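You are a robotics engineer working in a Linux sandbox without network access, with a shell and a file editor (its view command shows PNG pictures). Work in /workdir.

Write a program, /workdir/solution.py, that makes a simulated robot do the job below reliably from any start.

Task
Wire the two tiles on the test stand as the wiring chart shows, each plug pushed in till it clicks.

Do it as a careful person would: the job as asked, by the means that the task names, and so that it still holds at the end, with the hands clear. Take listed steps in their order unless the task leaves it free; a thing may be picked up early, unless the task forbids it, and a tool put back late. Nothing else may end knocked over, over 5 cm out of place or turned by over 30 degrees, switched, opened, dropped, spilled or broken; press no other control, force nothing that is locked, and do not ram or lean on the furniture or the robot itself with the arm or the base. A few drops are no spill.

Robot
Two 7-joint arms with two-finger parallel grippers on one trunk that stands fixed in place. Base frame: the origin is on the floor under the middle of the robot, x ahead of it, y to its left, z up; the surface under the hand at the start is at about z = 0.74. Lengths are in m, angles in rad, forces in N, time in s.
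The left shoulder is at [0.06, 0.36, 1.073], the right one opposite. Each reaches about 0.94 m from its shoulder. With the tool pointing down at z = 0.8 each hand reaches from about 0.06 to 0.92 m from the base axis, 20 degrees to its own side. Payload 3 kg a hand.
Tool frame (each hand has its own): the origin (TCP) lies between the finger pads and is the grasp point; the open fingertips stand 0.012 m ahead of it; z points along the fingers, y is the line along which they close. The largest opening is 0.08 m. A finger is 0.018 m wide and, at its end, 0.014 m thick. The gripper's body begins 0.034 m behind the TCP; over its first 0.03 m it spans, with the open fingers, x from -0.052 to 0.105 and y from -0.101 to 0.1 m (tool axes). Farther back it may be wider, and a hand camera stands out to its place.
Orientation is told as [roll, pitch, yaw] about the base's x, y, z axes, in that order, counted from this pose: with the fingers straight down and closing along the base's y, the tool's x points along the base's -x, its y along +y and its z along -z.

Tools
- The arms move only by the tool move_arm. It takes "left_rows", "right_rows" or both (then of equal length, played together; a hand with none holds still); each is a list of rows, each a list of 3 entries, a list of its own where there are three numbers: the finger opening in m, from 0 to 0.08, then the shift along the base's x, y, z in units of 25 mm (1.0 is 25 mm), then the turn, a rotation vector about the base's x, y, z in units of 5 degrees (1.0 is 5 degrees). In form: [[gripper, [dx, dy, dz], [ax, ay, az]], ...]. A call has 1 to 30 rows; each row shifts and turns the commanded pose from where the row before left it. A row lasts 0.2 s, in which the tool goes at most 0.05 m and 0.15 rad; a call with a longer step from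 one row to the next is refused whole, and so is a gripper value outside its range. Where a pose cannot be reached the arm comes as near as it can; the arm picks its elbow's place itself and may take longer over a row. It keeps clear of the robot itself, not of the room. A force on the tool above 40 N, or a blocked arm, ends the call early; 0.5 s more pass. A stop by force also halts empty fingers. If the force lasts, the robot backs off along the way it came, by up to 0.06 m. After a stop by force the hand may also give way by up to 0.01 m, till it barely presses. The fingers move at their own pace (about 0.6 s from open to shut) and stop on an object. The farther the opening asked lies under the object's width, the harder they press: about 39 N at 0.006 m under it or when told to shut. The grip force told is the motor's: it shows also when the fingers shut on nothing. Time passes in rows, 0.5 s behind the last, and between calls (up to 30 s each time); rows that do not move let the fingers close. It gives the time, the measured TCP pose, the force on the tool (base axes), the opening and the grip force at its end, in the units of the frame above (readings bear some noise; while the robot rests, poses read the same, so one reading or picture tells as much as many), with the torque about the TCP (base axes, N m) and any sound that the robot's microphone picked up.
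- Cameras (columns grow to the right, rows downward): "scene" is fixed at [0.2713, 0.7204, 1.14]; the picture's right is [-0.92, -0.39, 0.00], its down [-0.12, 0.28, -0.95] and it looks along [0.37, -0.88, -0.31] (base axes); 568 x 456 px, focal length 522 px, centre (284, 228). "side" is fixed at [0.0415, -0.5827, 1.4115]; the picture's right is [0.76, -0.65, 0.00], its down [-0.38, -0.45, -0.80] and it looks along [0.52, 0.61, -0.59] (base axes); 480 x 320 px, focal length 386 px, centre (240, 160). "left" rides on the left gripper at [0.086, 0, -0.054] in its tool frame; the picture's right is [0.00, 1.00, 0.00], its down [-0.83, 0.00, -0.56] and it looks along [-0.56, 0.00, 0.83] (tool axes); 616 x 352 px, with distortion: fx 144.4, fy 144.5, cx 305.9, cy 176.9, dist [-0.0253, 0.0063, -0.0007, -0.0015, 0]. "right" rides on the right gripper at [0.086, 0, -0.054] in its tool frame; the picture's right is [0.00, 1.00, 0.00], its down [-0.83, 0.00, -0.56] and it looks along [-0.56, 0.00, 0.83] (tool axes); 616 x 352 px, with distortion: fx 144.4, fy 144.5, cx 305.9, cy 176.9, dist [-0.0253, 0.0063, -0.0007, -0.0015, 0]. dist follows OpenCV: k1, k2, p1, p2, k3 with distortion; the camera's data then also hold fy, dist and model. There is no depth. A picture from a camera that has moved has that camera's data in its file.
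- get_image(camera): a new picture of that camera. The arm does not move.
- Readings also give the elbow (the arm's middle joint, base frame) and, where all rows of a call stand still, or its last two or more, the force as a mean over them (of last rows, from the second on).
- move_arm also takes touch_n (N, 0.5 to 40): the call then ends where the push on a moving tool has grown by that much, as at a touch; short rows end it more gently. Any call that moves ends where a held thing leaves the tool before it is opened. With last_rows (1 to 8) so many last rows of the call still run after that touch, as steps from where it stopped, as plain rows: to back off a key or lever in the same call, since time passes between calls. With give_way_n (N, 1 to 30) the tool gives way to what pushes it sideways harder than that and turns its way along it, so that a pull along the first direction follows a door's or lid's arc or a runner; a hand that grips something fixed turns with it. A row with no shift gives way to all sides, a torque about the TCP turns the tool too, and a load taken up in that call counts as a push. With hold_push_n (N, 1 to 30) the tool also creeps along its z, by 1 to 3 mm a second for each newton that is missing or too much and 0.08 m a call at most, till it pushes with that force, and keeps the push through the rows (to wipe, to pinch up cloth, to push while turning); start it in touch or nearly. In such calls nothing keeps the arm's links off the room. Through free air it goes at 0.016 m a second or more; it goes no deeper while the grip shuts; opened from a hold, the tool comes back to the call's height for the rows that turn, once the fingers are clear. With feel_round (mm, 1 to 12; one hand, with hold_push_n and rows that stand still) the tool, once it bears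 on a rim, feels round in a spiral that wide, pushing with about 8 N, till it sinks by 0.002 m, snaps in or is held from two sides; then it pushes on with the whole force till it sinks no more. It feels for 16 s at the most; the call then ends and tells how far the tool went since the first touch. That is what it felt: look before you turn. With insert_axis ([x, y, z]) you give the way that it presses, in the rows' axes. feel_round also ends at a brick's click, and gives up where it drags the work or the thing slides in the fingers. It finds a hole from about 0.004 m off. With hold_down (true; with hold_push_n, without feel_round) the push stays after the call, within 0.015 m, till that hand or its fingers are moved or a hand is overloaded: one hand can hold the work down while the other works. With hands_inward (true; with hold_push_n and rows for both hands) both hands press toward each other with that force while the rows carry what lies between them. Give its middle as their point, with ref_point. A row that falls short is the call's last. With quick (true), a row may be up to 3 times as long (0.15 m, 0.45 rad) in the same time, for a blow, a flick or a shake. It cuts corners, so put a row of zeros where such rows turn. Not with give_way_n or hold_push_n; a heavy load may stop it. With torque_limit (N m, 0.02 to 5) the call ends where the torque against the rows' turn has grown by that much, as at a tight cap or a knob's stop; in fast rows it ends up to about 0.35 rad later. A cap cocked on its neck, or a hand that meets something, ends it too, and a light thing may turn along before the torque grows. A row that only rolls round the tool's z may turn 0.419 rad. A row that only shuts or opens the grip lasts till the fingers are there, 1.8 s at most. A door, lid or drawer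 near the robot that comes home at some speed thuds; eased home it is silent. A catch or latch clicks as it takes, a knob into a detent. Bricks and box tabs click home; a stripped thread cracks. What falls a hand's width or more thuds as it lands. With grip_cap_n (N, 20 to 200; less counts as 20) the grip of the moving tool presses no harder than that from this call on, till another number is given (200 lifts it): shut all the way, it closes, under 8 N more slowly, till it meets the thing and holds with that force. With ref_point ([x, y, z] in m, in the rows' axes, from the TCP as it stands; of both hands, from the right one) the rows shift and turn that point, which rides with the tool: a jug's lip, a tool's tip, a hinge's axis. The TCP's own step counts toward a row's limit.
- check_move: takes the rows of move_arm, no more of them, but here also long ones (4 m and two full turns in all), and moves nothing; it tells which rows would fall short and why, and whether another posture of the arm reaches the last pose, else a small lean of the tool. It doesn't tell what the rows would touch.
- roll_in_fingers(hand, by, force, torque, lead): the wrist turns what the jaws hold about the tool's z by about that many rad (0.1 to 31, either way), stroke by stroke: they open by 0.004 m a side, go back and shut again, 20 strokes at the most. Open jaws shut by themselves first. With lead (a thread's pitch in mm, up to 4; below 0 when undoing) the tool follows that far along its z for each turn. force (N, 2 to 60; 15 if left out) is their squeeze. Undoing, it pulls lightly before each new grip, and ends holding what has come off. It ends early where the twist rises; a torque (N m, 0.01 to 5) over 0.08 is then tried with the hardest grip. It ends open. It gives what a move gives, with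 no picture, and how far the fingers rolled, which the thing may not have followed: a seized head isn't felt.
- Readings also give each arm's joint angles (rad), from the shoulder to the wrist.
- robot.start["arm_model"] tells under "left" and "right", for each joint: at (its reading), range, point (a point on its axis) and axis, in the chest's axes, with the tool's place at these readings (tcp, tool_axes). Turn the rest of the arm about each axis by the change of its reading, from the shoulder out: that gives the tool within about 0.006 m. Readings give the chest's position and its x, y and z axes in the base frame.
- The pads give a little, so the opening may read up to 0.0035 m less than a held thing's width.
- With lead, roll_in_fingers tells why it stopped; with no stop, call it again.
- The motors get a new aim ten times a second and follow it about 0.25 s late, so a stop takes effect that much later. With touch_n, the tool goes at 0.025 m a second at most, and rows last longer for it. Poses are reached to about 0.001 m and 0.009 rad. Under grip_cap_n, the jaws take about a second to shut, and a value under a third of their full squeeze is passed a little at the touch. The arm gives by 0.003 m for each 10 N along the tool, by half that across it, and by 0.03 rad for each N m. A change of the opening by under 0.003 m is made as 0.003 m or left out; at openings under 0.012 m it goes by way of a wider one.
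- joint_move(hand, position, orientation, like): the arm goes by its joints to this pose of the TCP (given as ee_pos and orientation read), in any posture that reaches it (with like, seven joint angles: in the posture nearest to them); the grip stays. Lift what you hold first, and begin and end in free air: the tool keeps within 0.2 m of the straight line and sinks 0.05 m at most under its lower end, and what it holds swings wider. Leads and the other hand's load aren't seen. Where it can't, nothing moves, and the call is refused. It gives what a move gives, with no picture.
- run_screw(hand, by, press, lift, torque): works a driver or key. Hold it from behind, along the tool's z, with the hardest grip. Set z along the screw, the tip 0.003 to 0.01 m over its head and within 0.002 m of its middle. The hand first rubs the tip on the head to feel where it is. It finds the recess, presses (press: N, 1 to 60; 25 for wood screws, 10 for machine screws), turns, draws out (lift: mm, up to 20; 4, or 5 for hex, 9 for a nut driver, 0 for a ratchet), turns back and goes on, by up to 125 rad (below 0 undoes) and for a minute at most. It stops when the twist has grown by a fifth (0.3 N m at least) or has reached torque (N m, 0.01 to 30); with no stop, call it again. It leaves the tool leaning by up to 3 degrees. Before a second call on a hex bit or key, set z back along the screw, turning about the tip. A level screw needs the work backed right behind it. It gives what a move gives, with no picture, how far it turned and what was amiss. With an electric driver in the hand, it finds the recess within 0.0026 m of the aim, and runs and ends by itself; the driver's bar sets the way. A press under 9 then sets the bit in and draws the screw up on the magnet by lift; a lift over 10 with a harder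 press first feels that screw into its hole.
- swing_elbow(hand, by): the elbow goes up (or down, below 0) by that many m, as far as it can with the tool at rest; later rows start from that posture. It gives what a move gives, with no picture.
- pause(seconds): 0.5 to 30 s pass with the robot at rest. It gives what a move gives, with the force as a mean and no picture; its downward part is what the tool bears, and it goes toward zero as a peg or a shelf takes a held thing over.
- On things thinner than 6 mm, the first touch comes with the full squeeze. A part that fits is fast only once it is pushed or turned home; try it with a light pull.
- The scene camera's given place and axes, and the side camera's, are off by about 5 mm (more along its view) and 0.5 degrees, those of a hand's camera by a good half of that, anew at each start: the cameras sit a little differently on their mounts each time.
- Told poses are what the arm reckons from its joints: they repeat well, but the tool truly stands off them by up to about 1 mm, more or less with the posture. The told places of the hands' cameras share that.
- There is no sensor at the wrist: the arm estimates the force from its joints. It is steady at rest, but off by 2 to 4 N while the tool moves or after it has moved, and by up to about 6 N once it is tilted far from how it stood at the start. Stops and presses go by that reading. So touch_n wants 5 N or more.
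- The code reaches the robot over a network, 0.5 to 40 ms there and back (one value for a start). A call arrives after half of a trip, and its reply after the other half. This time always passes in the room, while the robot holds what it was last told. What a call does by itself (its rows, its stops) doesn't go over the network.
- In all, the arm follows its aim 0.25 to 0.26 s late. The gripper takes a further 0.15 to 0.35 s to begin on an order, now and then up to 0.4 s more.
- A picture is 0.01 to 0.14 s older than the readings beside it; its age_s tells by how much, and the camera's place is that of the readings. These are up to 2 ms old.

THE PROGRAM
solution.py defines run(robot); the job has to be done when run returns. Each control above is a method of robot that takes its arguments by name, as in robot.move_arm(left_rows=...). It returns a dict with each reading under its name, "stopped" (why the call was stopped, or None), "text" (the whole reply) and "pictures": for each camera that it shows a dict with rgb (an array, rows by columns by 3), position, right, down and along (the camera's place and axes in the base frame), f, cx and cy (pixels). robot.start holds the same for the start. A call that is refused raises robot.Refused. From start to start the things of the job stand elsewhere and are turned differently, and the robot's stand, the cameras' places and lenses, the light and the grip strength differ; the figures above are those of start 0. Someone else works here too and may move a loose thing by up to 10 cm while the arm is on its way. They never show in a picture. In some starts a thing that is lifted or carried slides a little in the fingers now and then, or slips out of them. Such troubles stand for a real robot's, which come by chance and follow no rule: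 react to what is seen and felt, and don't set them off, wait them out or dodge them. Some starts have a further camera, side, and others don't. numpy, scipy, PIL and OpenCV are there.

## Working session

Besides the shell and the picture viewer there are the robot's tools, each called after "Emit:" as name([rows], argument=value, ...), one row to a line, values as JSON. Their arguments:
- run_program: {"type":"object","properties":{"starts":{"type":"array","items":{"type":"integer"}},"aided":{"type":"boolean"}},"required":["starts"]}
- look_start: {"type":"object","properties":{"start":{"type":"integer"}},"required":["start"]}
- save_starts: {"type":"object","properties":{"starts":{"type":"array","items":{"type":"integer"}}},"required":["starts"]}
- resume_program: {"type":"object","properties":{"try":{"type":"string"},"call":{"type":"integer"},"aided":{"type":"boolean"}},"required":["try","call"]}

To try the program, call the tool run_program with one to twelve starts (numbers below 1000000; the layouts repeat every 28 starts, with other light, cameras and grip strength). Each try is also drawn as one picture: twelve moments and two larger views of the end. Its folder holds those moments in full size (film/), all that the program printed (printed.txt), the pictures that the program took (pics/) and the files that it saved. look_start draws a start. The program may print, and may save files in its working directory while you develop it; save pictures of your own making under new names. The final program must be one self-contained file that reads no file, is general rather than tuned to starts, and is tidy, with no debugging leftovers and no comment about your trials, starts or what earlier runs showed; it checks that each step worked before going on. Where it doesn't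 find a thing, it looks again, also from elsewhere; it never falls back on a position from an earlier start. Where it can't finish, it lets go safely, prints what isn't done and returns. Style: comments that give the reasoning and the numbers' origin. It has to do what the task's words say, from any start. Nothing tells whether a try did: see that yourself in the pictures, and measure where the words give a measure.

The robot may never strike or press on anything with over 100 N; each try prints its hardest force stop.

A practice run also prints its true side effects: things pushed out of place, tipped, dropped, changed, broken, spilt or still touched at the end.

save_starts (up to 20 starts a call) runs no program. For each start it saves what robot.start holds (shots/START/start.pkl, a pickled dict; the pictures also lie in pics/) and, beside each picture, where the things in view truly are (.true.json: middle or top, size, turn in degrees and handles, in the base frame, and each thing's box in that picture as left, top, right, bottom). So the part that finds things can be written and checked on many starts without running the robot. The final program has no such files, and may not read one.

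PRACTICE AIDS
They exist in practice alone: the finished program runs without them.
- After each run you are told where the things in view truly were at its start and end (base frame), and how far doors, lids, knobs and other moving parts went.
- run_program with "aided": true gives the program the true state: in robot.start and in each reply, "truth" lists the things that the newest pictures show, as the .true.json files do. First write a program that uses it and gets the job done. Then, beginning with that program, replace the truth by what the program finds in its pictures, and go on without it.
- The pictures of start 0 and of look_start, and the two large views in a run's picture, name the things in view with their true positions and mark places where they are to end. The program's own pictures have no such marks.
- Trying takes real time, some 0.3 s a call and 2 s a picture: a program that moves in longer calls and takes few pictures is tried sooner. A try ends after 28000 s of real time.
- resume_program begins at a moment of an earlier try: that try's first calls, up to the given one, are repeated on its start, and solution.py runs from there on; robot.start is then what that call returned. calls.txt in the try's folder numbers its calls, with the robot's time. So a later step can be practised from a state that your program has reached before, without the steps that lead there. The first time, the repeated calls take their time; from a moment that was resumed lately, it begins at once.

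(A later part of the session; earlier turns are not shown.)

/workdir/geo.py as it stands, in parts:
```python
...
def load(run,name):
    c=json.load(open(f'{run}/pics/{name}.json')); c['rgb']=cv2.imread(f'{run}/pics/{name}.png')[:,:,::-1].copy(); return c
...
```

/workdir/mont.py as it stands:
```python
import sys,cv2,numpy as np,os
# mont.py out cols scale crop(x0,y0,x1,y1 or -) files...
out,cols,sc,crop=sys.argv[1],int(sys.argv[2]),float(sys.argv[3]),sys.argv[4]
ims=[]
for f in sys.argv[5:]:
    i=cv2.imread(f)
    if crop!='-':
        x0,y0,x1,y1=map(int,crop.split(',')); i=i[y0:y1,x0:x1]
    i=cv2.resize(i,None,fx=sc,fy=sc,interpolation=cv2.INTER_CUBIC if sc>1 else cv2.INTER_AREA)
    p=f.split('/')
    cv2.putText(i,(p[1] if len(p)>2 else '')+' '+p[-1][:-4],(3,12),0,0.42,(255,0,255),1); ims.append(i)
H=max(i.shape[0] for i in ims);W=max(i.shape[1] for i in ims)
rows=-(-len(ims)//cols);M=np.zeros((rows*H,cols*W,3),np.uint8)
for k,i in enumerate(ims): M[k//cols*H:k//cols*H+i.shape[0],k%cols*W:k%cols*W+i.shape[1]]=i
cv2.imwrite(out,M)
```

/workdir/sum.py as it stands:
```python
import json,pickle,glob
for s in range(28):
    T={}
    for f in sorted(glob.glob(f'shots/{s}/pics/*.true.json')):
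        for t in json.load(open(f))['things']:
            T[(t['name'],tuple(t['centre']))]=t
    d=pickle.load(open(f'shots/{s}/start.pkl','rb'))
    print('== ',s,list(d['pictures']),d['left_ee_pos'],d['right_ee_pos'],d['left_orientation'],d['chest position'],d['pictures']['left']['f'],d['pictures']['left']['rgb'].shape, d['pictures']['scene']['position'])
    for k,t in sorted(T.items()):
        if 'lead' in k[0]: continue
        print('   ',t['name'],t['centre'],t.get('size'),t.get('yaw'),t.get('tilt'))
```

View /workdir/runs/005_start0/film.png

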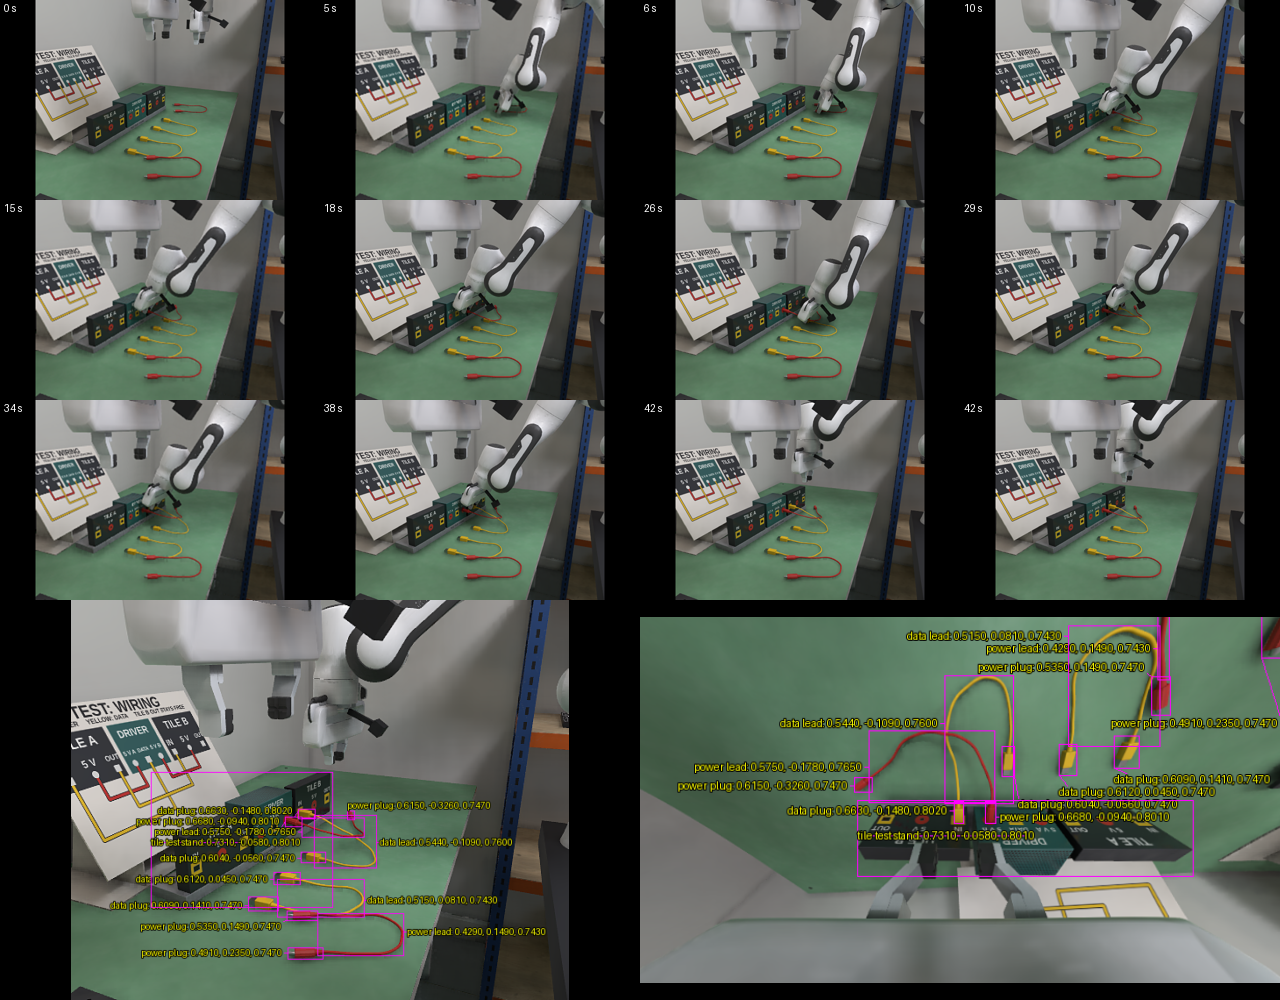

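```bash
cd /workdir; python sum.py | head -150; python -c "
import pickle
d=pickle.load(open('shots/0/start.pkl','rb'))
print(d.keys()); print(d['arm_model']['left']); print(d['arm_model']['right']); print(d['text'])"
```

```text
==  0 ['scene', 'right', 'left', 'side'] [0.4911, 0.1931, 1.1235] [0.4874, -0.2262, 1.0864] [0.0, 0.0, 0.0] [-0.0, -0.0001, 1.073] 144.4 (352, 616, 3) [0.2713 0.7204 1.14  ]
    data plug [0.597, -0.152, 0.747] [0.016, 0.014, 0.051] -94.0 90
    data plug [0.604, -0.056, 0.747] [0.016, 0.014, 0.051] -94.0 90
    data plug [0.609, 0.141, 0.747] [0.016, 0.014, 0.051] -88.0 90
    data plug [0.612, 0.045, 0.747] [0.016, 0.014, 0.051] -88.0 90
    power plug [0.491, 0.235, 0.747] [0.014, 0.014, 0.048] -63.0 90
    power plug [0.535, 0.149, 0.747] [0.014, 0.014, 0.048] -63.0 90
    power plug [0.585, -0.282, 0.747] [0.014, 0.014, 0.048] -68.0 90
    power plug [0.621, -0.371, 0.747] [0.014, 0.014, 0.048] -68.0 90
    thumb nut [0.52, 0.418, 0.747] [0.022, 0.022, 0.015] -90.0 0
    thumb nut [0.59, 0.418, 0.747] [0.022, 0.022, 0.015] -90.0 0
    tile test stand [0.731, -0.058, 0.801] [0.5, 0.085, 0.122] -97.0 0
==  1 ['scene', 'right', 'left', 'side'] [0.5191, 0.1489, 1.0423] [0.5254, -0.2285, 1.147] [0.0, 0.0, -0.002] [-0.0002, -0.0001, 1.0731] 144.4 (352, 616, 3) [0.3884 0.7472 1.2164]
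    controller card [0.518, 0.48, 0.747] [0.02, 0.038, 0.014] -90.0 0
    data plug [0.533, -0.091, 0.747] [0.016, 0.014, 0.051] -103.0 89
    data plug [0.554, 0.003, 0.747] [0.016, 0.014, 0.051] -102.0 90
    data plug [0.579, -0.154, 0.747] [0.016, 0.014, 0.051] -107.0 90
    data plug [0.606, -0.062, 0.747] [0.016, 0.014, 0.051] -107.0 90
    power plug [0.554, -0.342, 0.747] [0.014, 0.014, 0.048] -123.0 90
    power plug [0.588, 0.198, 0.747] [0.014, 0.014, 0.048] -117.0 90
    power plug [0.607, -0.262, 0.747] [0.014, 0.014, 0.048] -123.0 90
    power plug [0.631, 0.283, 0.747] [0.014, 0.014, 0.048] -117.0 90
    thumb nut [0.52, 0.418, 0.747] [0.022, 0.022, 0.015] -90.0 0
    thumb nut [0.59, 0.418, 0.747] [0.022, 0.022, 0.015] -90.0 0
    tile test stand [0.742, -0.008, 0.801] [0.5, 0.085, 0.122] -83.0 0
==  2 ['scene', 'right', 'left', 'side'] [0.5068, 0.2059, 1.1261] [0.5811, -0.188, 1.0864] [0.0, 0.0, 0.0] [-0.0001, -0.0, 1.0731] 144.4 (352, 616, 3) [0.0772 0.7401 1.2336]
    data plug [0.496, 0.07, 0.747] [0.016, 0.014, 0.051] -89.0 88
    data plug [0.497, -0.026, 0.747] [0.016, 0.014, 0.051] -89.0 90
    data plug [0.57, 0.054, 0.747] [0.016, 0.014, 0.051] -91.0 90
    data plug [0.571, 0.15, 0.747] [0.016, 0.014, 0.051] -91.0 90
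    power plug [0.49, 0.32, 0.747] [0.014, 0.014, 0.048] -60.0 90
    power plug [0.538, 0.237, 0.747] [0.014, 0.014, 0.048] -60.0 90
    power plug [0.68, -0.252, 0.747] [0.014, 0.014, 0.048] -83.0 90
    power plug [0.691, -0.347, 0.747] [0.014, 0.014, 0.048] -83.0 90
    tile test stand [0.68, 0.042, 0.801] [0.5, 0.085, 0.122] -85.0 0
    wiring chart [0.87, 0.039, 0.898] [0.42, 0.193, 0.315] -91.0 0
==  3 ['scene', 'right', 'left', 'side'] [0.5979, 0.2691, 1.0438] [0.5532, -0.2174, 1.1423] [0.0, 0.0, 0.0] [-0.0001, 0.0, 1.073] 144.4 (352, 616, 3) [ 0.4571 -0.7705  1.2866]
    buzzer [0.69, 0.48, 0.753] [0.018, 0.018, 0.015] -90.0 0
    controller card [0.618, 0.48, 0.747] [0.02, 0.038, 0.014] -90.0 0
    data plug [0.699, -0.061, 0.747] [0.016, 0.014, 0.051] -92.0 90
    data plug [0.7, -0.157, 0.747] [0.016, 0.014, 0.051] -92.0 90
    data plug [0.7, 0.138, 0.747] [0.016, 0.014, 0.051] -85.0 90
    data plug [0.709, 0.042, 0.747] [0.016, 0.014, 0.051] -85.0 90
    power plug [0.625, 0.144, 0.747] [0.014, 0.014, 0.048] -83.0 90
    power plug [0.634, 0.048, 0.747] [0.014, 0.014, 0.048] -83.0 88
    power plug [0.692, -0.205, 0.747] [0.014, 0.014, 0.048] -102.0 90
    power plug [0.71, -0.111, 0.747] [0.014, 0.014, 0.048] -99.0 90
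    thumb nut [0.62, 0.418, 0.747] [0.022, 0.022, 0.015] -90.0 0
    thumb nut [0.69, 0.418, 0.747] [0.022, 0.022, 0.015] -90.0 0
==  4 ['scene', 'right', 'left', 'side'] [0.5707, 0.2355, 1.1522] [0.5423, -0.2615, 1.071] [0.0, -0.002, 0.002] [-0.0, 0.0, 1.0729] 144.4 (352, 616, 3) [0.2989 0.7733 1.1675]
    data plug [0.645, -0.121, 0.747] [0.016, 0.014, 0.051] -92.0 90
    data plug [0.649, -0.025, 0.747] [0.016, 0.014, 0.051] -92.0 90
    data plug [0.711, 0.071, 0.747] [0.016, 0.014, 0.051] -83.0 90
    data plug [0.722, -0.025, 0.747] [0.016, 0.014, 0.051] -83.0 90
    power plug [0.652, -0.298, 0.747] [0.014, 0.014, 0.048] -104.0 90
    power plug [0.674, -0.205, 0.747] [0.014, 0.014, 0.048] -104.0 90
    power plug [0.76, 0.242, 0.747] [0.014, 0.014, 0.048] -115.0 90
    power plug [0.8, 0.329, 0.747] [0.014, 0.014, 0.048] -115.0 90
    thumb nut [0.62, 0.418, 0.747] [0.022, 0.022, 0.015] -90.0 0
==  5 ['scene', 'right', 'left', 'side'] [0.5565, 0.1186, 1.0846] [0.4531, -0.3164, 1.0428] [0.0, 0.0, 0.0] [0.0, -0.0001, 1.0728] 144.4 (352, 616, 3) [0.2371 0.6227 1.4228]
    data plug [0.587, -0.039, 0.747] [0.016, 0.014, 0.051] -97.0 90
    data plug [0.599, 0.056, 0.747] [0.016, 0.014, 0.051] -97.0 90
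    data plug [0.604, -0.086, 0.747] [0.016, 0.014, 0.051] -72.0 90
    data plug [0.633, -0.177, 0.747] [0.016, 0.014, 0.051] -72.0 90
    power plug [0.545, -0.359, 0.747] [0.014, 0.014, 0.048] -100.0 90
    power plug [0.562, -0.264, 0.747] [0.014, 0.014, 0.048] -100.0 90
    power plug [0.704, 0.197, 0.747] [0.014, 0.014, 0.048] -95.0 90
    power plug [0.712, 0.293, 0.747] [0.014, 0.014, 0.048] -95.0 90
    thumb nut [0.52, 0.368, 0.747] [0.022, 0.022, 0.015] -90.0 0
    thumb nut [0.59, 0.368, 0.747] [0.022, 0.022, 0.015] -90.0 0
    tile test stand [0.756, -0.078, 0.801] [0.5, 0.085, 0.122] -91.0 0
==  6 ['scene', 'right', 'left', 'side'] [0.5065, 0.2189, 1.0951] [0.563, -0.2339, 1.1015] [0.0, 0.0, 0.0] [-0.0001, -0.0001, 1.073] 144.4 (352, 616, 3) [0.4317 0.7886 1.269 ]
    data plug [0.66, -0.056, 0.747] [0.016, 0.014, 0.051] -98.0 90
    data plug [0.665, -0.113, 0.747] [0.016, 0.014, 0.051] -90.0 90
    data plug [0.665, -0.017, 0.747] [0.016, 0.014, 0.051] -90.0 90
    data plug [0.672, 0.04, 0.747] [0.016, 0.014, 0.051] -97.0 90
    power plug [0.608, 0.348, 0.747] [0.014, 0.014, 0.048] -67.0 90
    power plug [0.61, -0.196, 0.747] [0.014, 0.014, 0.048] -81.0 90
    power plug [0.626, -0.291, 0.747] [0.014, 0.014, 0.048] -81.0 90
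    power plug [0.645, 0.259, 0.747] [0.014, 0.014, 0.048] -67.0 90
    thumb nut [0.57, 0.468, 0.747] [0.022, 0.022, 0.015] -90.0 0
    thumb nut [0.64, 0.468, 0.747] [0.022, 0.022, 0.015] -90.0 0
    tile test stand [0.777, 0.069, 0.801] [0.5, 0.085, 0.122] -95.0 0
==  7 ['scene', 'right', 'left', 'side'] [0.5976, 0.1136, 1.1491] [0.4749, -0.3609, 1.1181] [0.0, 0.002, 0.0] [0.0001, 0.0, 1.0729] 144.4 (352, 616, 3) [0.318  0.6571 1.2684]
    data plug [0.531, -0.201, 0.747] [0.016, 0.014, 0.051] -96.0 90
    data plug [0.541, -0.106, 0.747] [0.016, 0.014, 0.051] -96.0 90
    data plug [0.563, 0.044, 0.747] [0.016, 0.014, 0.051] -88.0 90
    data plug [0.565, -0.051, 0.747] [0.016, 0.014, 0.051] -88.0 90
    power plug [0.467, 0.221, 0.747] [0.014, 0.014, 0.048] -76.0 90
    power plug [0.491, 0.129, 0.747] [0.014, 0.014, 0.048] -76.0 90
    power plug [0.504, -0.4, 0.747] [0.014, 0.014, 0.048] -117.0 90
    power plug [0.547, -0.315, 0.747] [0.014, 0.014, 0.048] -117.0 90
    tile test stand [0.681, -0.067, 0.801] [0.5, 0.085, 0.122] -89.0 0
    wiring chart [0.866, -0.089, 0.898] [0.42, 0.193, 0.315] -88.0 0
==  8 ['scene', 'right', 'left', 'side'] [0.6165, 0.2415, 1.1424] [0.5219, -0.2577, 1.1189] [0.002, 0.0, -0.002] [0.0, 0.0002, 1.0733] 144.4 (352, 616, 3) [0.3167 0.7057 1.2467]
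    data plug [0.603, -0.165, 0.747] [0.016, 0.014, 0.051] -117.0 90
    data plug [0.647, -0.08, 0.747] [0.016, 0.014, 0.051] -118.0 90
    data plug [0.657, 0.117, 0.747] [0.016, 0.014, 0.051] -88.0 90
    data plug [0.66, 0.021, 0.747] [0.016, 0.014, 0.051] -88.0 90
    power plug [0.515, 0.152, 0.747] [0.014, 0.014, 0.048] -96.0 90
    power plug [0.526, 0.247, 0.747] [0.014, 0.014, 0.048] -97.0 90
    power plug [0.573, -0.313, 0.747] [0.014, 0.014, 0.048] -90.0 90
    power plug [0.573, -0.217, 0.747] [0.014, 0.014, 0.048] -90.0 90
    thumb nut [0.52, 0.418, 0.747] [0.022, 0.022, 0.015] -90.0 0
    thumb nut [0.59, 0.418, 0.747] [0.022, 0.022, 0.015] -90.0 0
    tile test stand [0.75, -0.071, 0.801] [0.5, 0.085, 0.122] -91.0 0
==  9 ['scene', 'right', 'left', 'side'] [0.4634, 0.2227, 1.1283] [0.4968, -0.1597, 1.1047] [0.0, -0.002, -0.002] [0.0, 0.0, 1.0731] 144.4 (352, 616, 3) [0.2382 0.7023 1.2412]
    data plug [0.619, -0.048, 0.747] [0.016, 0.014, 0.051] -70.0 90
    data plug [0.652, -0.138, 0.747] [0.016, 0.014, 0.051] -70.0 90
    data plug [0.661, 0.145, 0.747] [0.016, 0.014, 0.051] -81.0 90
    data plug [0.676, 0.05, 0.747] [0.016, 0.014, 0.051] -81.0 90
    power plug [0.584, 0.195, 0.747] [0.014, 0.014, 0.048] -117.0 90
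    power plug [0.601, -0.3, 0.747] [0.014, 0.014, 0.048] -102.0 90
    power plug [0.621, -0.206, 0.747] [0.014, 0.014, 0.048] -102.0 90
    power plug [0.628, 0.28, 0.747] [0.014, 0.014, 0.048] -118.0 90
    tile test stand [0.794, -0.005, 0.801] [0.5, 0.085, 0.122] -85.0 0
==  10 ['scene', 'right', 'left', 'side'] [0.4756, 0.218, 1.0981] [0.5275, -0.2393, 1.0993] [-0.002, 0.002, 0.001] [0.0001, 0.0001, 1.0731] 144.4 (352, 616, 3) [ 0.3631 -0.8255  1.1382]
    data plug [0.644, 0.148, 0.747] [0.016, 0.014, 0.051] -81.0 90
    data plug [0.659, 0.053, 0.747] [0.016, 0.014, 0.051] -81.0 90
    data plug [0.67, -0.047, 0.747] [0.016, 0.014, 0.051] -89.0 90
    data plug [0.672, -0.143, 0.747] [0.016, 0.014, 0.051] -89.0 90
    power plug [0.612, 0.328, 0.747] [0.014, 0.014, 0.048] -68.0 90
    power plug [0.648, 0.239, 0.747] [0.014, 0.014, 0.048] -68.0 90
    power plug [0.727, -0.246, 0.747] [0.014, 0.014, 0.048] -88.0 90
    power plug [0.731, -0.341, 0.747] [0.014, 0.014, 0.048] -88.0 90
    thumb nut [0.57, 0.468, 0.747] [0.022, 0.022, 0.015] -90.0 0
==  11 ['scene', 'right', 'left', 'side'] [0.6361, 0.2416, 1.1235] [0.4934, -0.147, 1.1352] [-0.003, -0.002, 0.007] [0.0, 0.0, 1.0731] 144.4 (352, 616, 3) [0.3581 0.8302 1.1003]
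    data plug [0.583, 0.015, 0.747] [0.016, 0.014, 0.051] -117.0 90
    data plug [0.627, 0.101, 0.747] [0.016, 0.014, 0.051] -117.0 90
    data plug [0.645, -0.123, 0.747] [0.016, 0.014, 0.051] -118.0 90
    data plug [0.69, -0.038, 0.747] [0.016, 0.014, 0.051] -118.0 90
    power plug [0.558, -0.272, 0.747] [0.014, 0.014, 0.048] -126.0 90
    power plug [0.614, -0.194, 0.747] [0.014, 0.014, 0.048] -126.0 90
    power plug [0.642, 0.266, 0.747] [0.014, 0.014, 0.048] -118.0 90
    power plug [0.687, 0.35, 0.747] [0.014, 0.014, 0.048] -118.0 90
    thumb nut [0.57, 0.468, 0.747] [0.022, 0.022, 0.015] -90.0 0
    thumb nut [0.64, 0.468, 0.747] [0.022, 0.022, 0.015] -90.0 0
    tile test stand [0.786, 0.014, 0.801] [0.5, 0.085, 0.122] -87.0 0
==  12 ['scene', 'right', 'left', 'side'] [0.6133, 0.2652, 1.1032] [0.6385, -0.2616, 1.0807] [0.0, 0.0, 0.0] [-0.0002, -0.0001, 1.0729] 144.4 (352, 616, 3) [0.1936 0.6702 1.209 ]
    controller card [0.618, 0.53, 0.747] [0.02, 0.038, 0.014] -90.0 0
    data plug [0.704, 0.003, 0.747] [0.016, 0.014, 0.051] -78.0 90
    data plug [0.724, -0.091, 0.747] [0.016, 0.014, 0.051] -78.0 90
    data plug [0.729, 0.128, 0.747] [0.016, 0.014, 0.051] -93.0 90
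    data plug [0.735, 0.223, 0.747] [0.016, 0.014, 0.051] -93.0 90
    power plug [0.609, 0.198, 0.747] [0.014, 0.014, 0.048] -67.0 90
    power plug [0.647, 0.11, 0.747] [0.014, 0.014, 0.048] -67.0 90
    power plug [0.8, -0.251, 0.747] [0.014, 0.014, 0.048] -89.0 90
    power plug [0.802, -0.347, 0.747] [0.014, 0.014, 0.048] -89.0 90
    thumb nut [0.62, 0.468, 0.747] [0.022, 0.022, 0.015] -90.0 0
    thumb nut [0.69, 0.468, 0.747] [0.022, 0.022, 0.015] -90.0 0
dict_keys(['stopped', 'text', 'time_s', 'left_ee_pos', 'left_orientation', 'left_force', 'left_torque', 'left_width', 'left_gripper_force', 'left_joint angles', 'left_elbow', 'right_ee_pos', 'right_orientation', 'right_force', 'right_torque', 'right_width', 'right_gripper_force', 'right_joint angles', 'right_elbow', 'chest position', 'chest axes', 'pictures', 'arm_model'])
{'at': [0.20455, -0.29723, 0.15027, 2.252, 0.04765, 1.18438, 0.33039], 'range': [[-2.86234, 2.86234], [-1.72788, 1.72788], [-2.86234, 2.86234], [0.10472, 3.03687], [-2.86234, 2.86234], [-0.57596, 3.12414], [-3.64774, 2.07694]], 'point': [[0.06, 0.36, 0.0], [0.06, 0.36, 0.0], [-0.0306, 0.3788, 0.3021], [0.0433, 0.3509, 0.326], [0.4078, 0.2217, 0.2575], [0.4078, 0.2217, 0.2575], [0.491, 0.1931, 0.1505]], 'axis': [[0.0, 0.0, -1.0], [0.2032, 0.9791, 0.0], [0.2867, -0.0595, -0.9562], [0.341, 0.939, 0.0438], [-0.876, 0.3005, 0.3772], [0.3244, 0.9459, -0.0003], [0.0005, 0.0002, 1.0]], 'slides': [False, False, False, False, False, False, False], 'tcp': [0.4909, 0.1931, 0.0505], 'tool_axes': [[-1.0, 0.0, 0.0005], [0.0, 1.0, -0.0002], [-0.0005, -0.0002, -1.0]]}
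{'at': [0.14155, -0.31521, 0.15115, 2.36632, 0.05393, 1.08734, 0.26145], 'range': [[-2.86234, 2.86234], [-1.72788, 1.72788], [-2.86234, 2.86234], [0.10472, 3.03687], [-2.86234, 2.86234], [-0.57596, 3.12414], [-3.64774, 2.07694]], 'point': [[0.06, -0.36, 0.0], [0.06, -0.36, 0.0], [-0.037, -0.3738, 0.3004], [0.038, -0.3506, 0.3257], [0.4024, -0.2489, 0.2203], [0.4024, -0.2489, 0.2203], [0.4875, -0.2261, 0.1134]], 'axis': [[0.0, 0.0, 1.0], [-0.141, 0.99, 0.0], [-0.307, -0.0437, 0.9507], [-0.2811, 0.9585, -0.0467], [0.8557, 0.2283, -0.4644], [-0.2573, 0.9663, 0.0011], [0.0001, 0.0011, -1.0]], 'slides': [False, False, False, False, False, False, False], 'tcp': [0.4875, -0.226, 0.0134], 'tool_axes': [[-1.0, 0.0012, -0.0001], [0.0012, 1.0, 0.0011], [0.0001, 0.0011, -1.0]]}
time_s: 0.0
left_ee_pos: [0.4911, 0.1931, 1.1235]
left_orientation: [0.0, 0.0, 0.0]
left_force: [0.0, 0.0, 0.0]
left_torque: [0.0, 0.0, 0.0]
left_width: 0.0801
left_gripper_force: 0.0
left_joint angles: [0.204, -0.297, 0.15, 2.251, 0.047, 1.185, 0.33]
left_elbow: [0.043, 0.3511, 1.3991]
right_ee_pos: [0.4874, -0.2262, 1.0864]
right_orientation: [0.001, 0.0, -0.002]
right_force: [0.0, 0.0, 0.0]
right_torque: [0.0, 0.0, 0.0]
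right_width: 0.0801
right_gripper_force: 0.0
right_joint angles: [0.141, -0.316, 0.152, 2.367, 0.054, 1.087, 0.262]
right_elbow: [0.038, -0.3511, 1.3991]
chest position: [-0.0, -0.0001, 1.073]
chest axes: [[1.0, -0.0002, 0.0], [0.0002, 1.0, 0.0], [0.0, 0.0, 1.0]]Traceback (most recent call last):
  File "/workdir/sum.py", line 11, in <module>
    print('   ',t['name'],t['centre'],t.get('size'),t.get('yaw'),t.get('tilt'))
    ~~~~~^^^^^^^^^^^^^^^^^^^^^^^^^^^^^^^^^^^^^^^^^^^^^^^^^^^^^^^^^^^^^^^^^^^^^^
BrokenPipeError: [Errno 32] Broken pipe
```

```bash
cd /workdir; ls runs/007_start0/pics | grep png | head -80 | tr '\n' ' '; cat runs/007_start0/printed.txt | head -80; python mont.py v/m.png 2 1 - $(ls runs/007_start0/pics/*.png | sed -n '5p;7p;22,27p')
```

```text
000_left.png 000_right.png 000_scene.png 000_side.png 004_right.png 009_right.png 012_right.png 016_right.png 019_right.png 021_right.png 024_right.png 027_right.png 031_right.png 038_left.png 041_left.png 045_left.png 048_left.png 051_left.png 053_left.png 056_left.png 060_left.png 064_scene.png 065_left.png 067_left.png 069_left.png 074_left.png 077_left.png 083_scene.png 084_left.png 088_right.png 090_right.png 095_right.png 098_right.png 104_scene.png 105_right.png 107_right.png 109_right.png 114_right.png 117_right.png 123_scene.png 124_right.png 126_right.png 128_right.png 133_right.png 136_right.png 142_scene.png 143_right.png 146_left.png 149_left.png 153_left.png 157_left.png 163_scene.png 164_left.png 166_left.png 168_left.png 173_left.png 176_left.png 182_scene.png 183_left.png 186_right.png 188_right.png 193_right.png 196_right.png 202_scene.png 203_right.png 205_right.png 207_right.png 211_right.png 214_right.png 220_scene.png 221_right.png power lead [(array([-0.262,  0.234,  0.747]), 34.0, 90), (array([-0.182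,  0.18 ,  0.747]), 34.0, 90)]
data lead [(array([-0.183,  0.106,  0.747]), 9.0, 90), (array([-0.088,  0.091,  0.747]), 9.0, 90)]
data lead [(array([0.013, 0.087, 0.747]), 3.0, 90), (array([0.11 , 0.082, 0.747]), 3.0, 90)]
power lead [(array([0.24 , 0.078, 0.747]), 29.0, 90), (array([0.324, 0.032, 0.747]), 29.0, 90)]
== AIN left [-0.183  0.106  0.747] 9.0 90
  down None [-0.00090183 -0.0001953   0.        ] [1.4, 0.0, -1.8]
  w 0.0151
  F [0.1, -0.3, -0.6] 0.0151 [0.328, 0.632, -0.07, 2.066, -0.321, 0.049, 0.476]
  feel 73.7 [0.   0.02 0.81] [4.6, -1.4, -0.7] stopped in row 3 (left hand): it sank and bears again, or is held from two sides; the commanded pose is now the measured one ['the left tool went since the first touch: [0.007, -0.0013, 0.0004]', 'stopped in row 3 (left hand): it sank and bears again, or is held from two sides; the commanded pose is now the measured one']
   [([-0.223, 0.017, 0.801], 0.0, 91), ([-0.094, 0.086, 0.747], -30.0, 90)]
== DATA right [-0.094  0.086  0.747] -30.0 90
  down None [0.00099591 0.00039455 0.0008    ] [-0.9, -0.2, 1.6]
  w 0.0151
  F [-1.4, 0.8, 2.4] 0.0151 [1.37, 1.007, -0.866, 1.864, 1.028, 0.422, 0.077]
  feel 97.5 [-0.     0.018  0.811] [-2.9, 0.5, -1.0] stopped in row 3 (right hand): it sank and bears again, or is held from two sides; the commanded pose is now the measured one ['the right tool went since the first touch: [0.0096, -0.001, 0.001]', 'heard: snap', 'stopped in row 3 (right hand): it sank and bears again, or is held from two sides; the commanded pose is now the measured one']
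   [([-0.222, 0.017, 0.802], 0.0, 91), ([-0.001, 0.016, 0.802], 0.0, 90)]
== BIN right [0.11  0.082 0.747] 3.0 90
  down None [-7.30784922e-06  7.90730579e-04  0.00000000e+00] [-2.1, 1.1, 0.7]
  w 0.0151
  F [-0.9, 0.4, 1.6] 0.0151 [1.236, 0.843, -0.77, 2.053, 1.14, 0.274, -0.225]
  feel 115.1 [0.001 0.017 0.811] [-4.0, 0.2, 1.1] stopped in row 3 (right hand): it sank and bears again, or is held from two sides; the commanded pose is now the measured one ['the right tool went since the first touch: [0.0117, -0.0016, 0.0009]', 'heard: snap', 'stopped in row 3 (right hand): it sank and bears again, or is held from two sides; the commanded pose is now the measured one']
   [([0.013, 0.087, 0.747], 6.0, 90), ([0.097, 0.015, 0.802], 0.0, 89)]
== AOUT right [0.013 0.087 0.747] 6.0 90
  down None [ 0.00069954 -0.00025236  0.        ] [-0.6, 0.2, 3.1]
  w 0.0151
  F [-1.5, -0.3, 1.8] 0.0151 [1.375, 1.138, -0.885, 1.597, 0.873, 0.555, 0.367]
  feel 135.4 [0.    0.016 0.811] [-0.6, 0.9, -0.5] stopped in row 3 (right hand): it sank and bears again, or is held from two sides; the commanded pose is now the measured one ['the right tool went since the first touch: [0.0136, -0.0035, 0.002]', 'heard: snap', 'stopped in row 3 (right hand): it sank and bears again, or is held from two sides; the commanded pose is now the measured one']
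   [([-0.098, 0.014, 0.803], 0.0, 88), ([0.097, 0.015, 0.802], -1.0, 90)]
== D5A left [-0.182  0.18   0.747] 34.0 90
  down None [-0.00052698 -0.00053803 -0.0004    ] [0.0, 2.1, -0.1]
  w 0.0125
  F [-0.4, 0.5, 0.0] 0.0125 [0.417, 0.745, 0.11, 1.787, -0.747, 0.312, 1.042]
  feel 160.2 [-5.0e-04  1.9e-02  8.1e-01] [1.7, -0.7, -2.1] stopped in row 3 (left hand): it sank and bears again, or is held from two sides; the commanded pose is now the measured one ['the left tool went since the first touch: [0.0073, -0.0009, -0.0002]', 'heard: snap', 'stopped in row 3 (left hand): it sank and bears again, or is held from two sides; the commanded pose is now the measured one']
   [([-0.258, 0.225, 0.747], 106.0, 90), ([-0.045, 0.015, 0.802], 0.0, 90)]
== A5 left [-0.258  0.225  0.747] 106.0 90
  down None [-6.69303395e-04 -3.69349782e-05 -9.00000000e-04] [0.3, 1.2, 0.2]
  w 0.0125
  F [1.3, -0.4, -1.1] 0.0125 [0.656, 0.681, -0.248, 2.016, 0.143, 0.079, 0.232]
  feel 182.9 [-0.001  0.015  0.81 ] [0.0, -1.0, 0.5] stopped in row 3 (left hand): it sank and bears again, or is held from two sides; the commanded pose is now the measured one ['the left tool went since the first touch: [0.0091, -0.001, 0.0014]', 'heard: snap', 'stopped in row 3 (left hand): it sank and bears again, or is held from two sides; the commanded pose is now the measured one']
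   [([-0.161, 0.013, 0.802], -1.0, 91), ([-0.045, 0.014, 0.802], -1.0, 90)]
== D5B right [0.24  0.078 0.747] 29.0 90
  down stopped in row 7 (right hand): the arm was blocked (forearm on something outside); the commanded pose is now the measured one [8.15515637e-05 6.12381978e-03 8.10000000e-02] [-0.8, -1.0, 0.4]
  w 0.0
  F [-1.2, 0.7, 1.8] 0.0 [2.674, -0.99, -2.152, 1.923, -1.625, 0.829, 1.58]
  feel 214.0 [0.0065 0.014  0.813 ] [-9.8, 0.8, 1.9] None ['the right tool went since the first touch: [-0.0008, -0.0065, 0.0027]', 'hardest press of base, trunk or arm so far: 114 N', 'stops so far: 2']
   [([0.24, 0.078, 0.747], 29.0, 90), ([0.324, 0.032, 0.747], 29.0, 90)]
== B5 right [0.324 0.032 0.747] 29.0 90
  down stopped in row 1 (right hand): the arm was blocked (forearm on something outside); the commanded pose is now the measured one [-0.01791845  0.19322382  0.1674    ] [-1.0, 1.0, 0.5]
  w 0.0
  F [-2.1, -0.3, 2.2] 0.0 [2.457, -0.838, -2.217, 2.107, -1.656, 0.642, 1.531]
  feel 246.0 [0.001 0.013 0.812] [-9.6, 0.9, 1.7] None ['the right tool went since the first touch: [0.0018, -0.0009, 0.0026]', 'hardest press of base, trunk or arm so far: 127 N', 'stops so far: 6']
   [([0.24, 0.078, 0.747], 29.0, 90), ([0.324, 0.032, 0.747], 29.0, 90)]
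power lead [(array([-0.16 ,  0.012,  0.802]), -1.0, 91), (array([-0.045,  0.013,  0.802]), 0.0, 90)]
data lead [(array([-0.222,  0.014,  0.802]), 1.0, 91), (array([-0.001,  0.012,  0.802]), -1.0, 90)]
data lead [(array([-0.097,  0.012,  0.802]), 1.0, 90), (array([0.097, 0.013, 0.802]), -2.0, 90)]
power lead [(array([0.24 , 0.078, 0.747]), 29.0, 90), (array([0.324, 0.032, 0.747]), 29.0, 90)]
```

View /workdir/v/m.png

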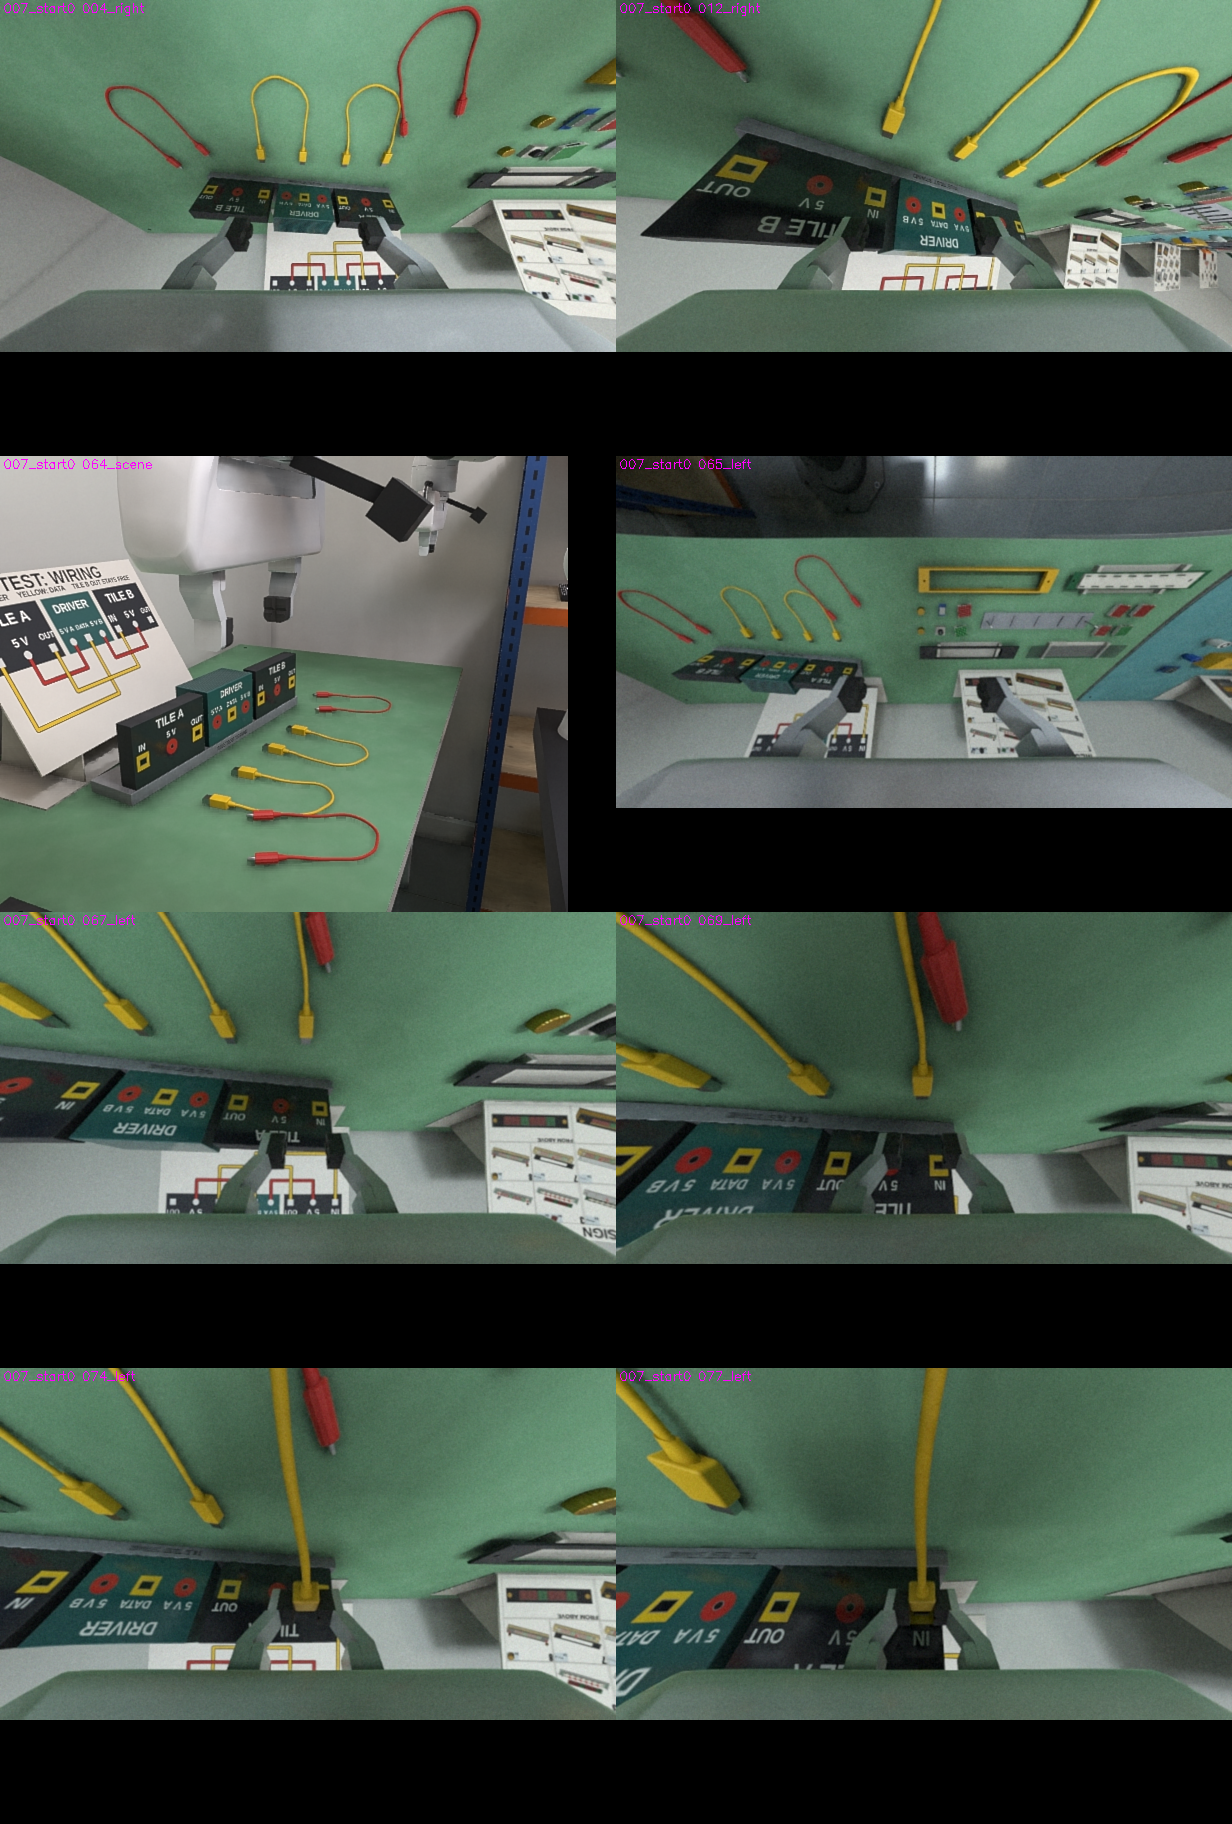

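```bash
mkdir -p /workdir/src; cd /workdir; cat > src/motion.py <<'EOF'
import numpy as np, cv2, pickle
from scipy.spatial.transform import Rotation

UP = np.array([0.0, 0.0, 1.0])

def along(heading):
    return np.array([np.cos(heading), np.sin(heading), 0.0])

def turn(vector):
    return cv2.Rodrigues(np.asarray(vector, float))[0]

def turn_between(a, b):
    return Rotation.from_matrix(b @ a.T).as_rotvec()

DOWN = np.diag([-1.0, 1.0, -1.0])

def leaning(heading, tilt):
    return turn(UP * heading) @ turn([0, -tilt, 0]) @ DOWN

def between(a, b, step, angle):
    shift, spin = b[0] - a[0], turn_between(a[1], b[1])
    n = int(max(1, np.ceil(np.linalg.norm(shift) / step), np.ceil(np.linalg.norm(spin) / angle)))
    return [(a[0] + shift * k / n, turn(spin * k / n) @ a[1]) for k in range(1, n + 1)]

class Chain:
    def __init__(self, start, name):
        model = start["arm_model"][name]
        self.side = 1 if name == "left" else -1
        self.origin = np.array(start["chest position"])
        self.at, self.range = np.array(model["at"]), np.array(model["range"])
        self.points, self.axes = np.array(model["point"]), np.array(model["axis"])
        self.axes /= np.linalg.norm(self.axes, axis=1)[:, None]
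        self.tcp, self.tool = np.array(model["tcp"]), np.array(model["tool_axes"]).T
        self.shoulder = self.origin + self.points[0]

    def forward(self, q):
        R, t, points, axes = np.eye(3), self.origin, [], []
        for point, axis, angle in zip(self.points, self.axes, q - self.at):
            points.append(R @ point + t)
            axes.append(R @ axis)
            R = R @ turn(axis * angle)
            t = points[-1] - R @ point
        return R @ self.tcp + t, R @ self.tool, np.array(points), np.array(axes)

    def solve(self, q, pose, swing=None, rounds=4):
        for _ in range(rounds):
            p, R, points, axes = self.forward(q)
            miss = np.r_[pose[0] - p, 0.3 * cv2.Rodrigues(pose[1] @ R.T)[0].ravel()]
            J, error = np.vstack([np.cross(axes, p - points).T, 0.3 * axes.T]), miss
            if swing is not None:
                out = np.cross(UP, points[4] - self.shoulder)
                out *= self.side / np.linalg.norm(out)
                row = np.cross(axes, points[3] - points) @ out * (np.arange(7) < 3)
                J = np.vstack([J, 0.1 * row])
                error = np.r_[miss, 0.1 * (swing - (points[3] - self.shoulder) @ out)]
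            step = J.T @ np.linalg.solve(J @ J.T + 2e-5 * np.eye(len(J)), error)
            size = np.abs(step).max()
            q = np.clip(q + step * min(1.0, 0.3 / (size + 1e-9)), *self.range.T)
            if size < 2e-3:
                break
        return q, np.linalg.norm(miss), points

    def posture(self, pose, swing):
        reach = pose[0] - self.shoulder
        azimuth = np.arctan2(reach[1], reach[0])
        heading = np.arctan2(-pose[1][1, 0], -pose[1][0, 0])
        q = np.array([-self.side * azimuth, 0.5, 0, 1.9, 0, 0.6, self.side * (heading - azimuth)])
        return self.solve(q, pose, swing, 40)

    def room(self, q, miss, points):
        """Least reserve"""
        joints = min((q - self.range[:, 0]).min(), (self.range[:, 1] - q).min())
        bend = q[3] - 0.55
        lane = 0.38 - self.side * points[3, 1]
        return min(joints - 0.1, bend, 4 * lane, 0.5) - 100 * max(0, miss - 0.003)

    def plan(self, poses):
        best = (-np.inf, None)
        path = [p for a, b in zip(poses, poses[1:]) for p in between(a, b, 0.04, 0.15)]
        for swing in (0, -0.05, 0.05, -0.1, 0.1, -0.16):
            first = state = self.posture(poses[0], swing)
            score = self.room(*state)
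            for pose in path:
                if score <= best[0]:
                    break
                state = self.solve(state[0], pose)
                score = min(score, self.room(*state))
            score -= 0.5 * abs(swing)
            if score > best[0]:
                best = (score, first[0])
        return best
EOF
cat > t_kin.py <<'EOF'
import sys,time; sys.path.insert(0,'src')
from motion import *
np.set_printoptions(precision=2,suppress=True,linewidth=200)
st=pickle.load(open('shots/0/start.pkl','rb'))
rad=np.radians
for h in('left','right'):
    c=Chain(st,h); s=c.side
    for p in ([0.5,0.3*s,0.755],[0.65,0,0.755],[0.5,-0.15*s,0.755],[0.75,-0.15*s,0.755],[0.8,0.35*s,0.755],[0.5,0.42*s,0.755]):
        out=[]
        for hd in (-150,-120,-90,-60,-30,0,30,60,90,120,150):
            p=np.array(p); R=leaning(rad(hd*s),rad(23)); R1=leaning(0,rad(23)); tg=np.array([max(0.64,p[0]+0.02),p[1]*0.6,0.81])
            t=time.time()
            sc,q=c.plan([(p+UP*0.12,R),(p,R),(p+UP*0.07,R),(tg-[0.03,0,0],R1),(tg,R1)])
            out.append(sc)
        print(h,p,np.array(out),round(time.time()-t,2))
    for p in ([0.64,0,0.877],[0.82,0.0,0.877],[0.82,-0.06*s,0.877],[0.82,0.3*s,0.877]):
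        p=np.array(p)
        for tl in (20,30,40,50):
            print(' hold',p,tl,np.array([c.plan([(p+UP*0.05,leaning(rad(-hd*s),rad(tl))),(p,leaning(rad(-hd*s),rad(tl)))])[0] for hd in (0,15,30,45)]))
EOF
python t_kin.py
```

```text
left [0.5  0.3  0.76] [ 0.31  0.45  0.38  0.3   0.28  0.27  0.15  0.23  0.26 -0.14 -9.3 ] 0.09
left [0.65 0.   0.76] [  0.5    0.5    0.5    0.5    0.5    0.5    0.47   0.31  -0.07  -6.25 -21.12] 0.1
left [ 0.5  -0.15  0.76] [  0.5    0.5    0.5    0.5    0.5    0.47   0.45   0.13  -0.14 -13.48 -27.16] 0.1
left [ 0.75 -0.15  0.76] [-16.51 -11.75  -2.27  -0.1    0.13  -0.31  -3.62  -7.99 -21.09 -22.35 -34.74] 0.11
left [0.8  0.35 0.76] [ -3.82   0.15   0.25   0.36   0.41   0.45   0.45   0.43   0.28  -0.11 -15.56] 0.09
left [0.5  0.42 0.76] [ 0.16  0.32  0.42  0.33  0.27  0.29  0.23  0.21  0.26  0.06 -3.85] 0.08
 hold [0.64 0.   0.88] 20 [0.5 0.5 0.5 0.5]
 hold [0.64 0.   0.88] 30 [0.5  0.5  0.49 0.5 ]
 hold [0.64 0.   0.88] 40 [0.42 0.42 0.47 0.5 ]
 hold [0.64 0.   0.88] 50 [0.22 0.01 0.32 0.47]
 hold [0.82 0.   0.88] 20 [0.44 0.5  0.5  0.47]
 hold [0.82 0.   0.88] 30 [0.5 0.5 0.5 0.5]
 hold [0.82 0.   0.88] 40 [0.5 0.5 0.5 0.5]
 hold [0.82 0.   0.88] 50 [0.47 0.5  0.47 0.5 ]
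 hold [ 0.82 -0.06  0.88] 20 [-0.31  0.06  0.12  0.04]
 hold [ 0.82 -0.06  0.88] 30 [0.35 0.45 0.48 0.44]
 hold [ 0.82 -0.06  0.88] 40 [0.5 0.5 0.5 0.5]
 hold [ 0.82 -0.06  0.88] 50 [0.5  0.5  0.43 0.5 ]
 hold [0.82 0.3  0.88] 20 [0.45 0.45 0.45 0.45]
 hold [0.82 0.3  0.88] 30 [0.45 0.45 0.45 0.45]
 hold [0.82 0.3  0.88] 40 [0.45 0.45 0.45 0.45]
 hold [0.82 0.3  0.88] 50 [0.45 0.45 0.45 0.45]
right [ 0.5  -0.3   0.76] [ 0.31  0.45  0.38  0.3   0.28  0.27  0.15  0.23  0.25 -0.14 -9.32] 0.09
right [0.65 0.   0.76] [  0.5    0.5    0.5    0.5    0.5    0.5    0.47   0.31  -0.08  -6.27 -21.14] 0.09
right [0.5  0.15 0.76] [  0.5    0.5    0.5    0.5    0.5    0.47   0.45   0.13  -0.14 -13.51 -27.19] 0.1
right [0.75 0.15 0.76] [-16.39  -8.3   -2.39  -0.09   0.13  -7.11  -3.61  -7.92 -21.1  -22.37 -34.77] 0.1
right [ 0.8  -0.35  0.76] [ -3.8    0.15   0.25   0.36   0.41   0.45   0.45   0.43   0.28  -0.11 -14.39] 0.08
right [ 0.5  -0.42  0.76] [ 0.16  0.32  0.42  0.33  0.27  0.29  0.23  0.21  0.26  0.06 -3.87] 0.1
 hold [0.64 0.   0.88] 20 [0.5 0.5 0.5 0.5]
 hold [0.64 0.   0.88] 30 [0.5  0.5  0.49 0.5 ]
 hold [0.64 0.   0.88] 40 [0.42 0.42 0.47 0.5 ]
 hold [0.64 0.   0.88] 50 [0.22 0.01 0.32 0.47]
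 hold [0.82 0.   0.88] 20 [0.44 0.5  0.5  0.47]
 hold [0.82 0.   0.88] 30 [0.5 0.5 0.5 0.5]
 hold [0.82 0.   0.88] 40 [0.5 0.5 0.5 0.5]
 hold [0.82 0.   0.88] 50 [0.47 0.5  0.47 0.5 ]
 hold [0.82 0.06 0.88] 20 [0.01 0.06 0.12 0.04]
 hold [0.82 0.06 0.88] 30 [0.35 0.45 0.48 0.44]
 hold [0.82 0.06 0.88] 40 [0.5 0.5 0.5 0.5]
 hold [0.82 0.06 0.88] 50 [0.5  0.5  0.43 0.5 ]
 hold [ 0.82 -0.3   0.88] 20 [0.45 0.45 0.45 0.45]
 hold [ 0.82 -0.3   0.88] 30 [0.45 0.45 0.45 0.45]
 hold [ 0.82 -0.3   0.88] 40 [0.45 0.45 0.45 0.45]
 hold [ 0.82 -0.3   0.88] 50 [0.45 0.45 0.45 0.45]
```

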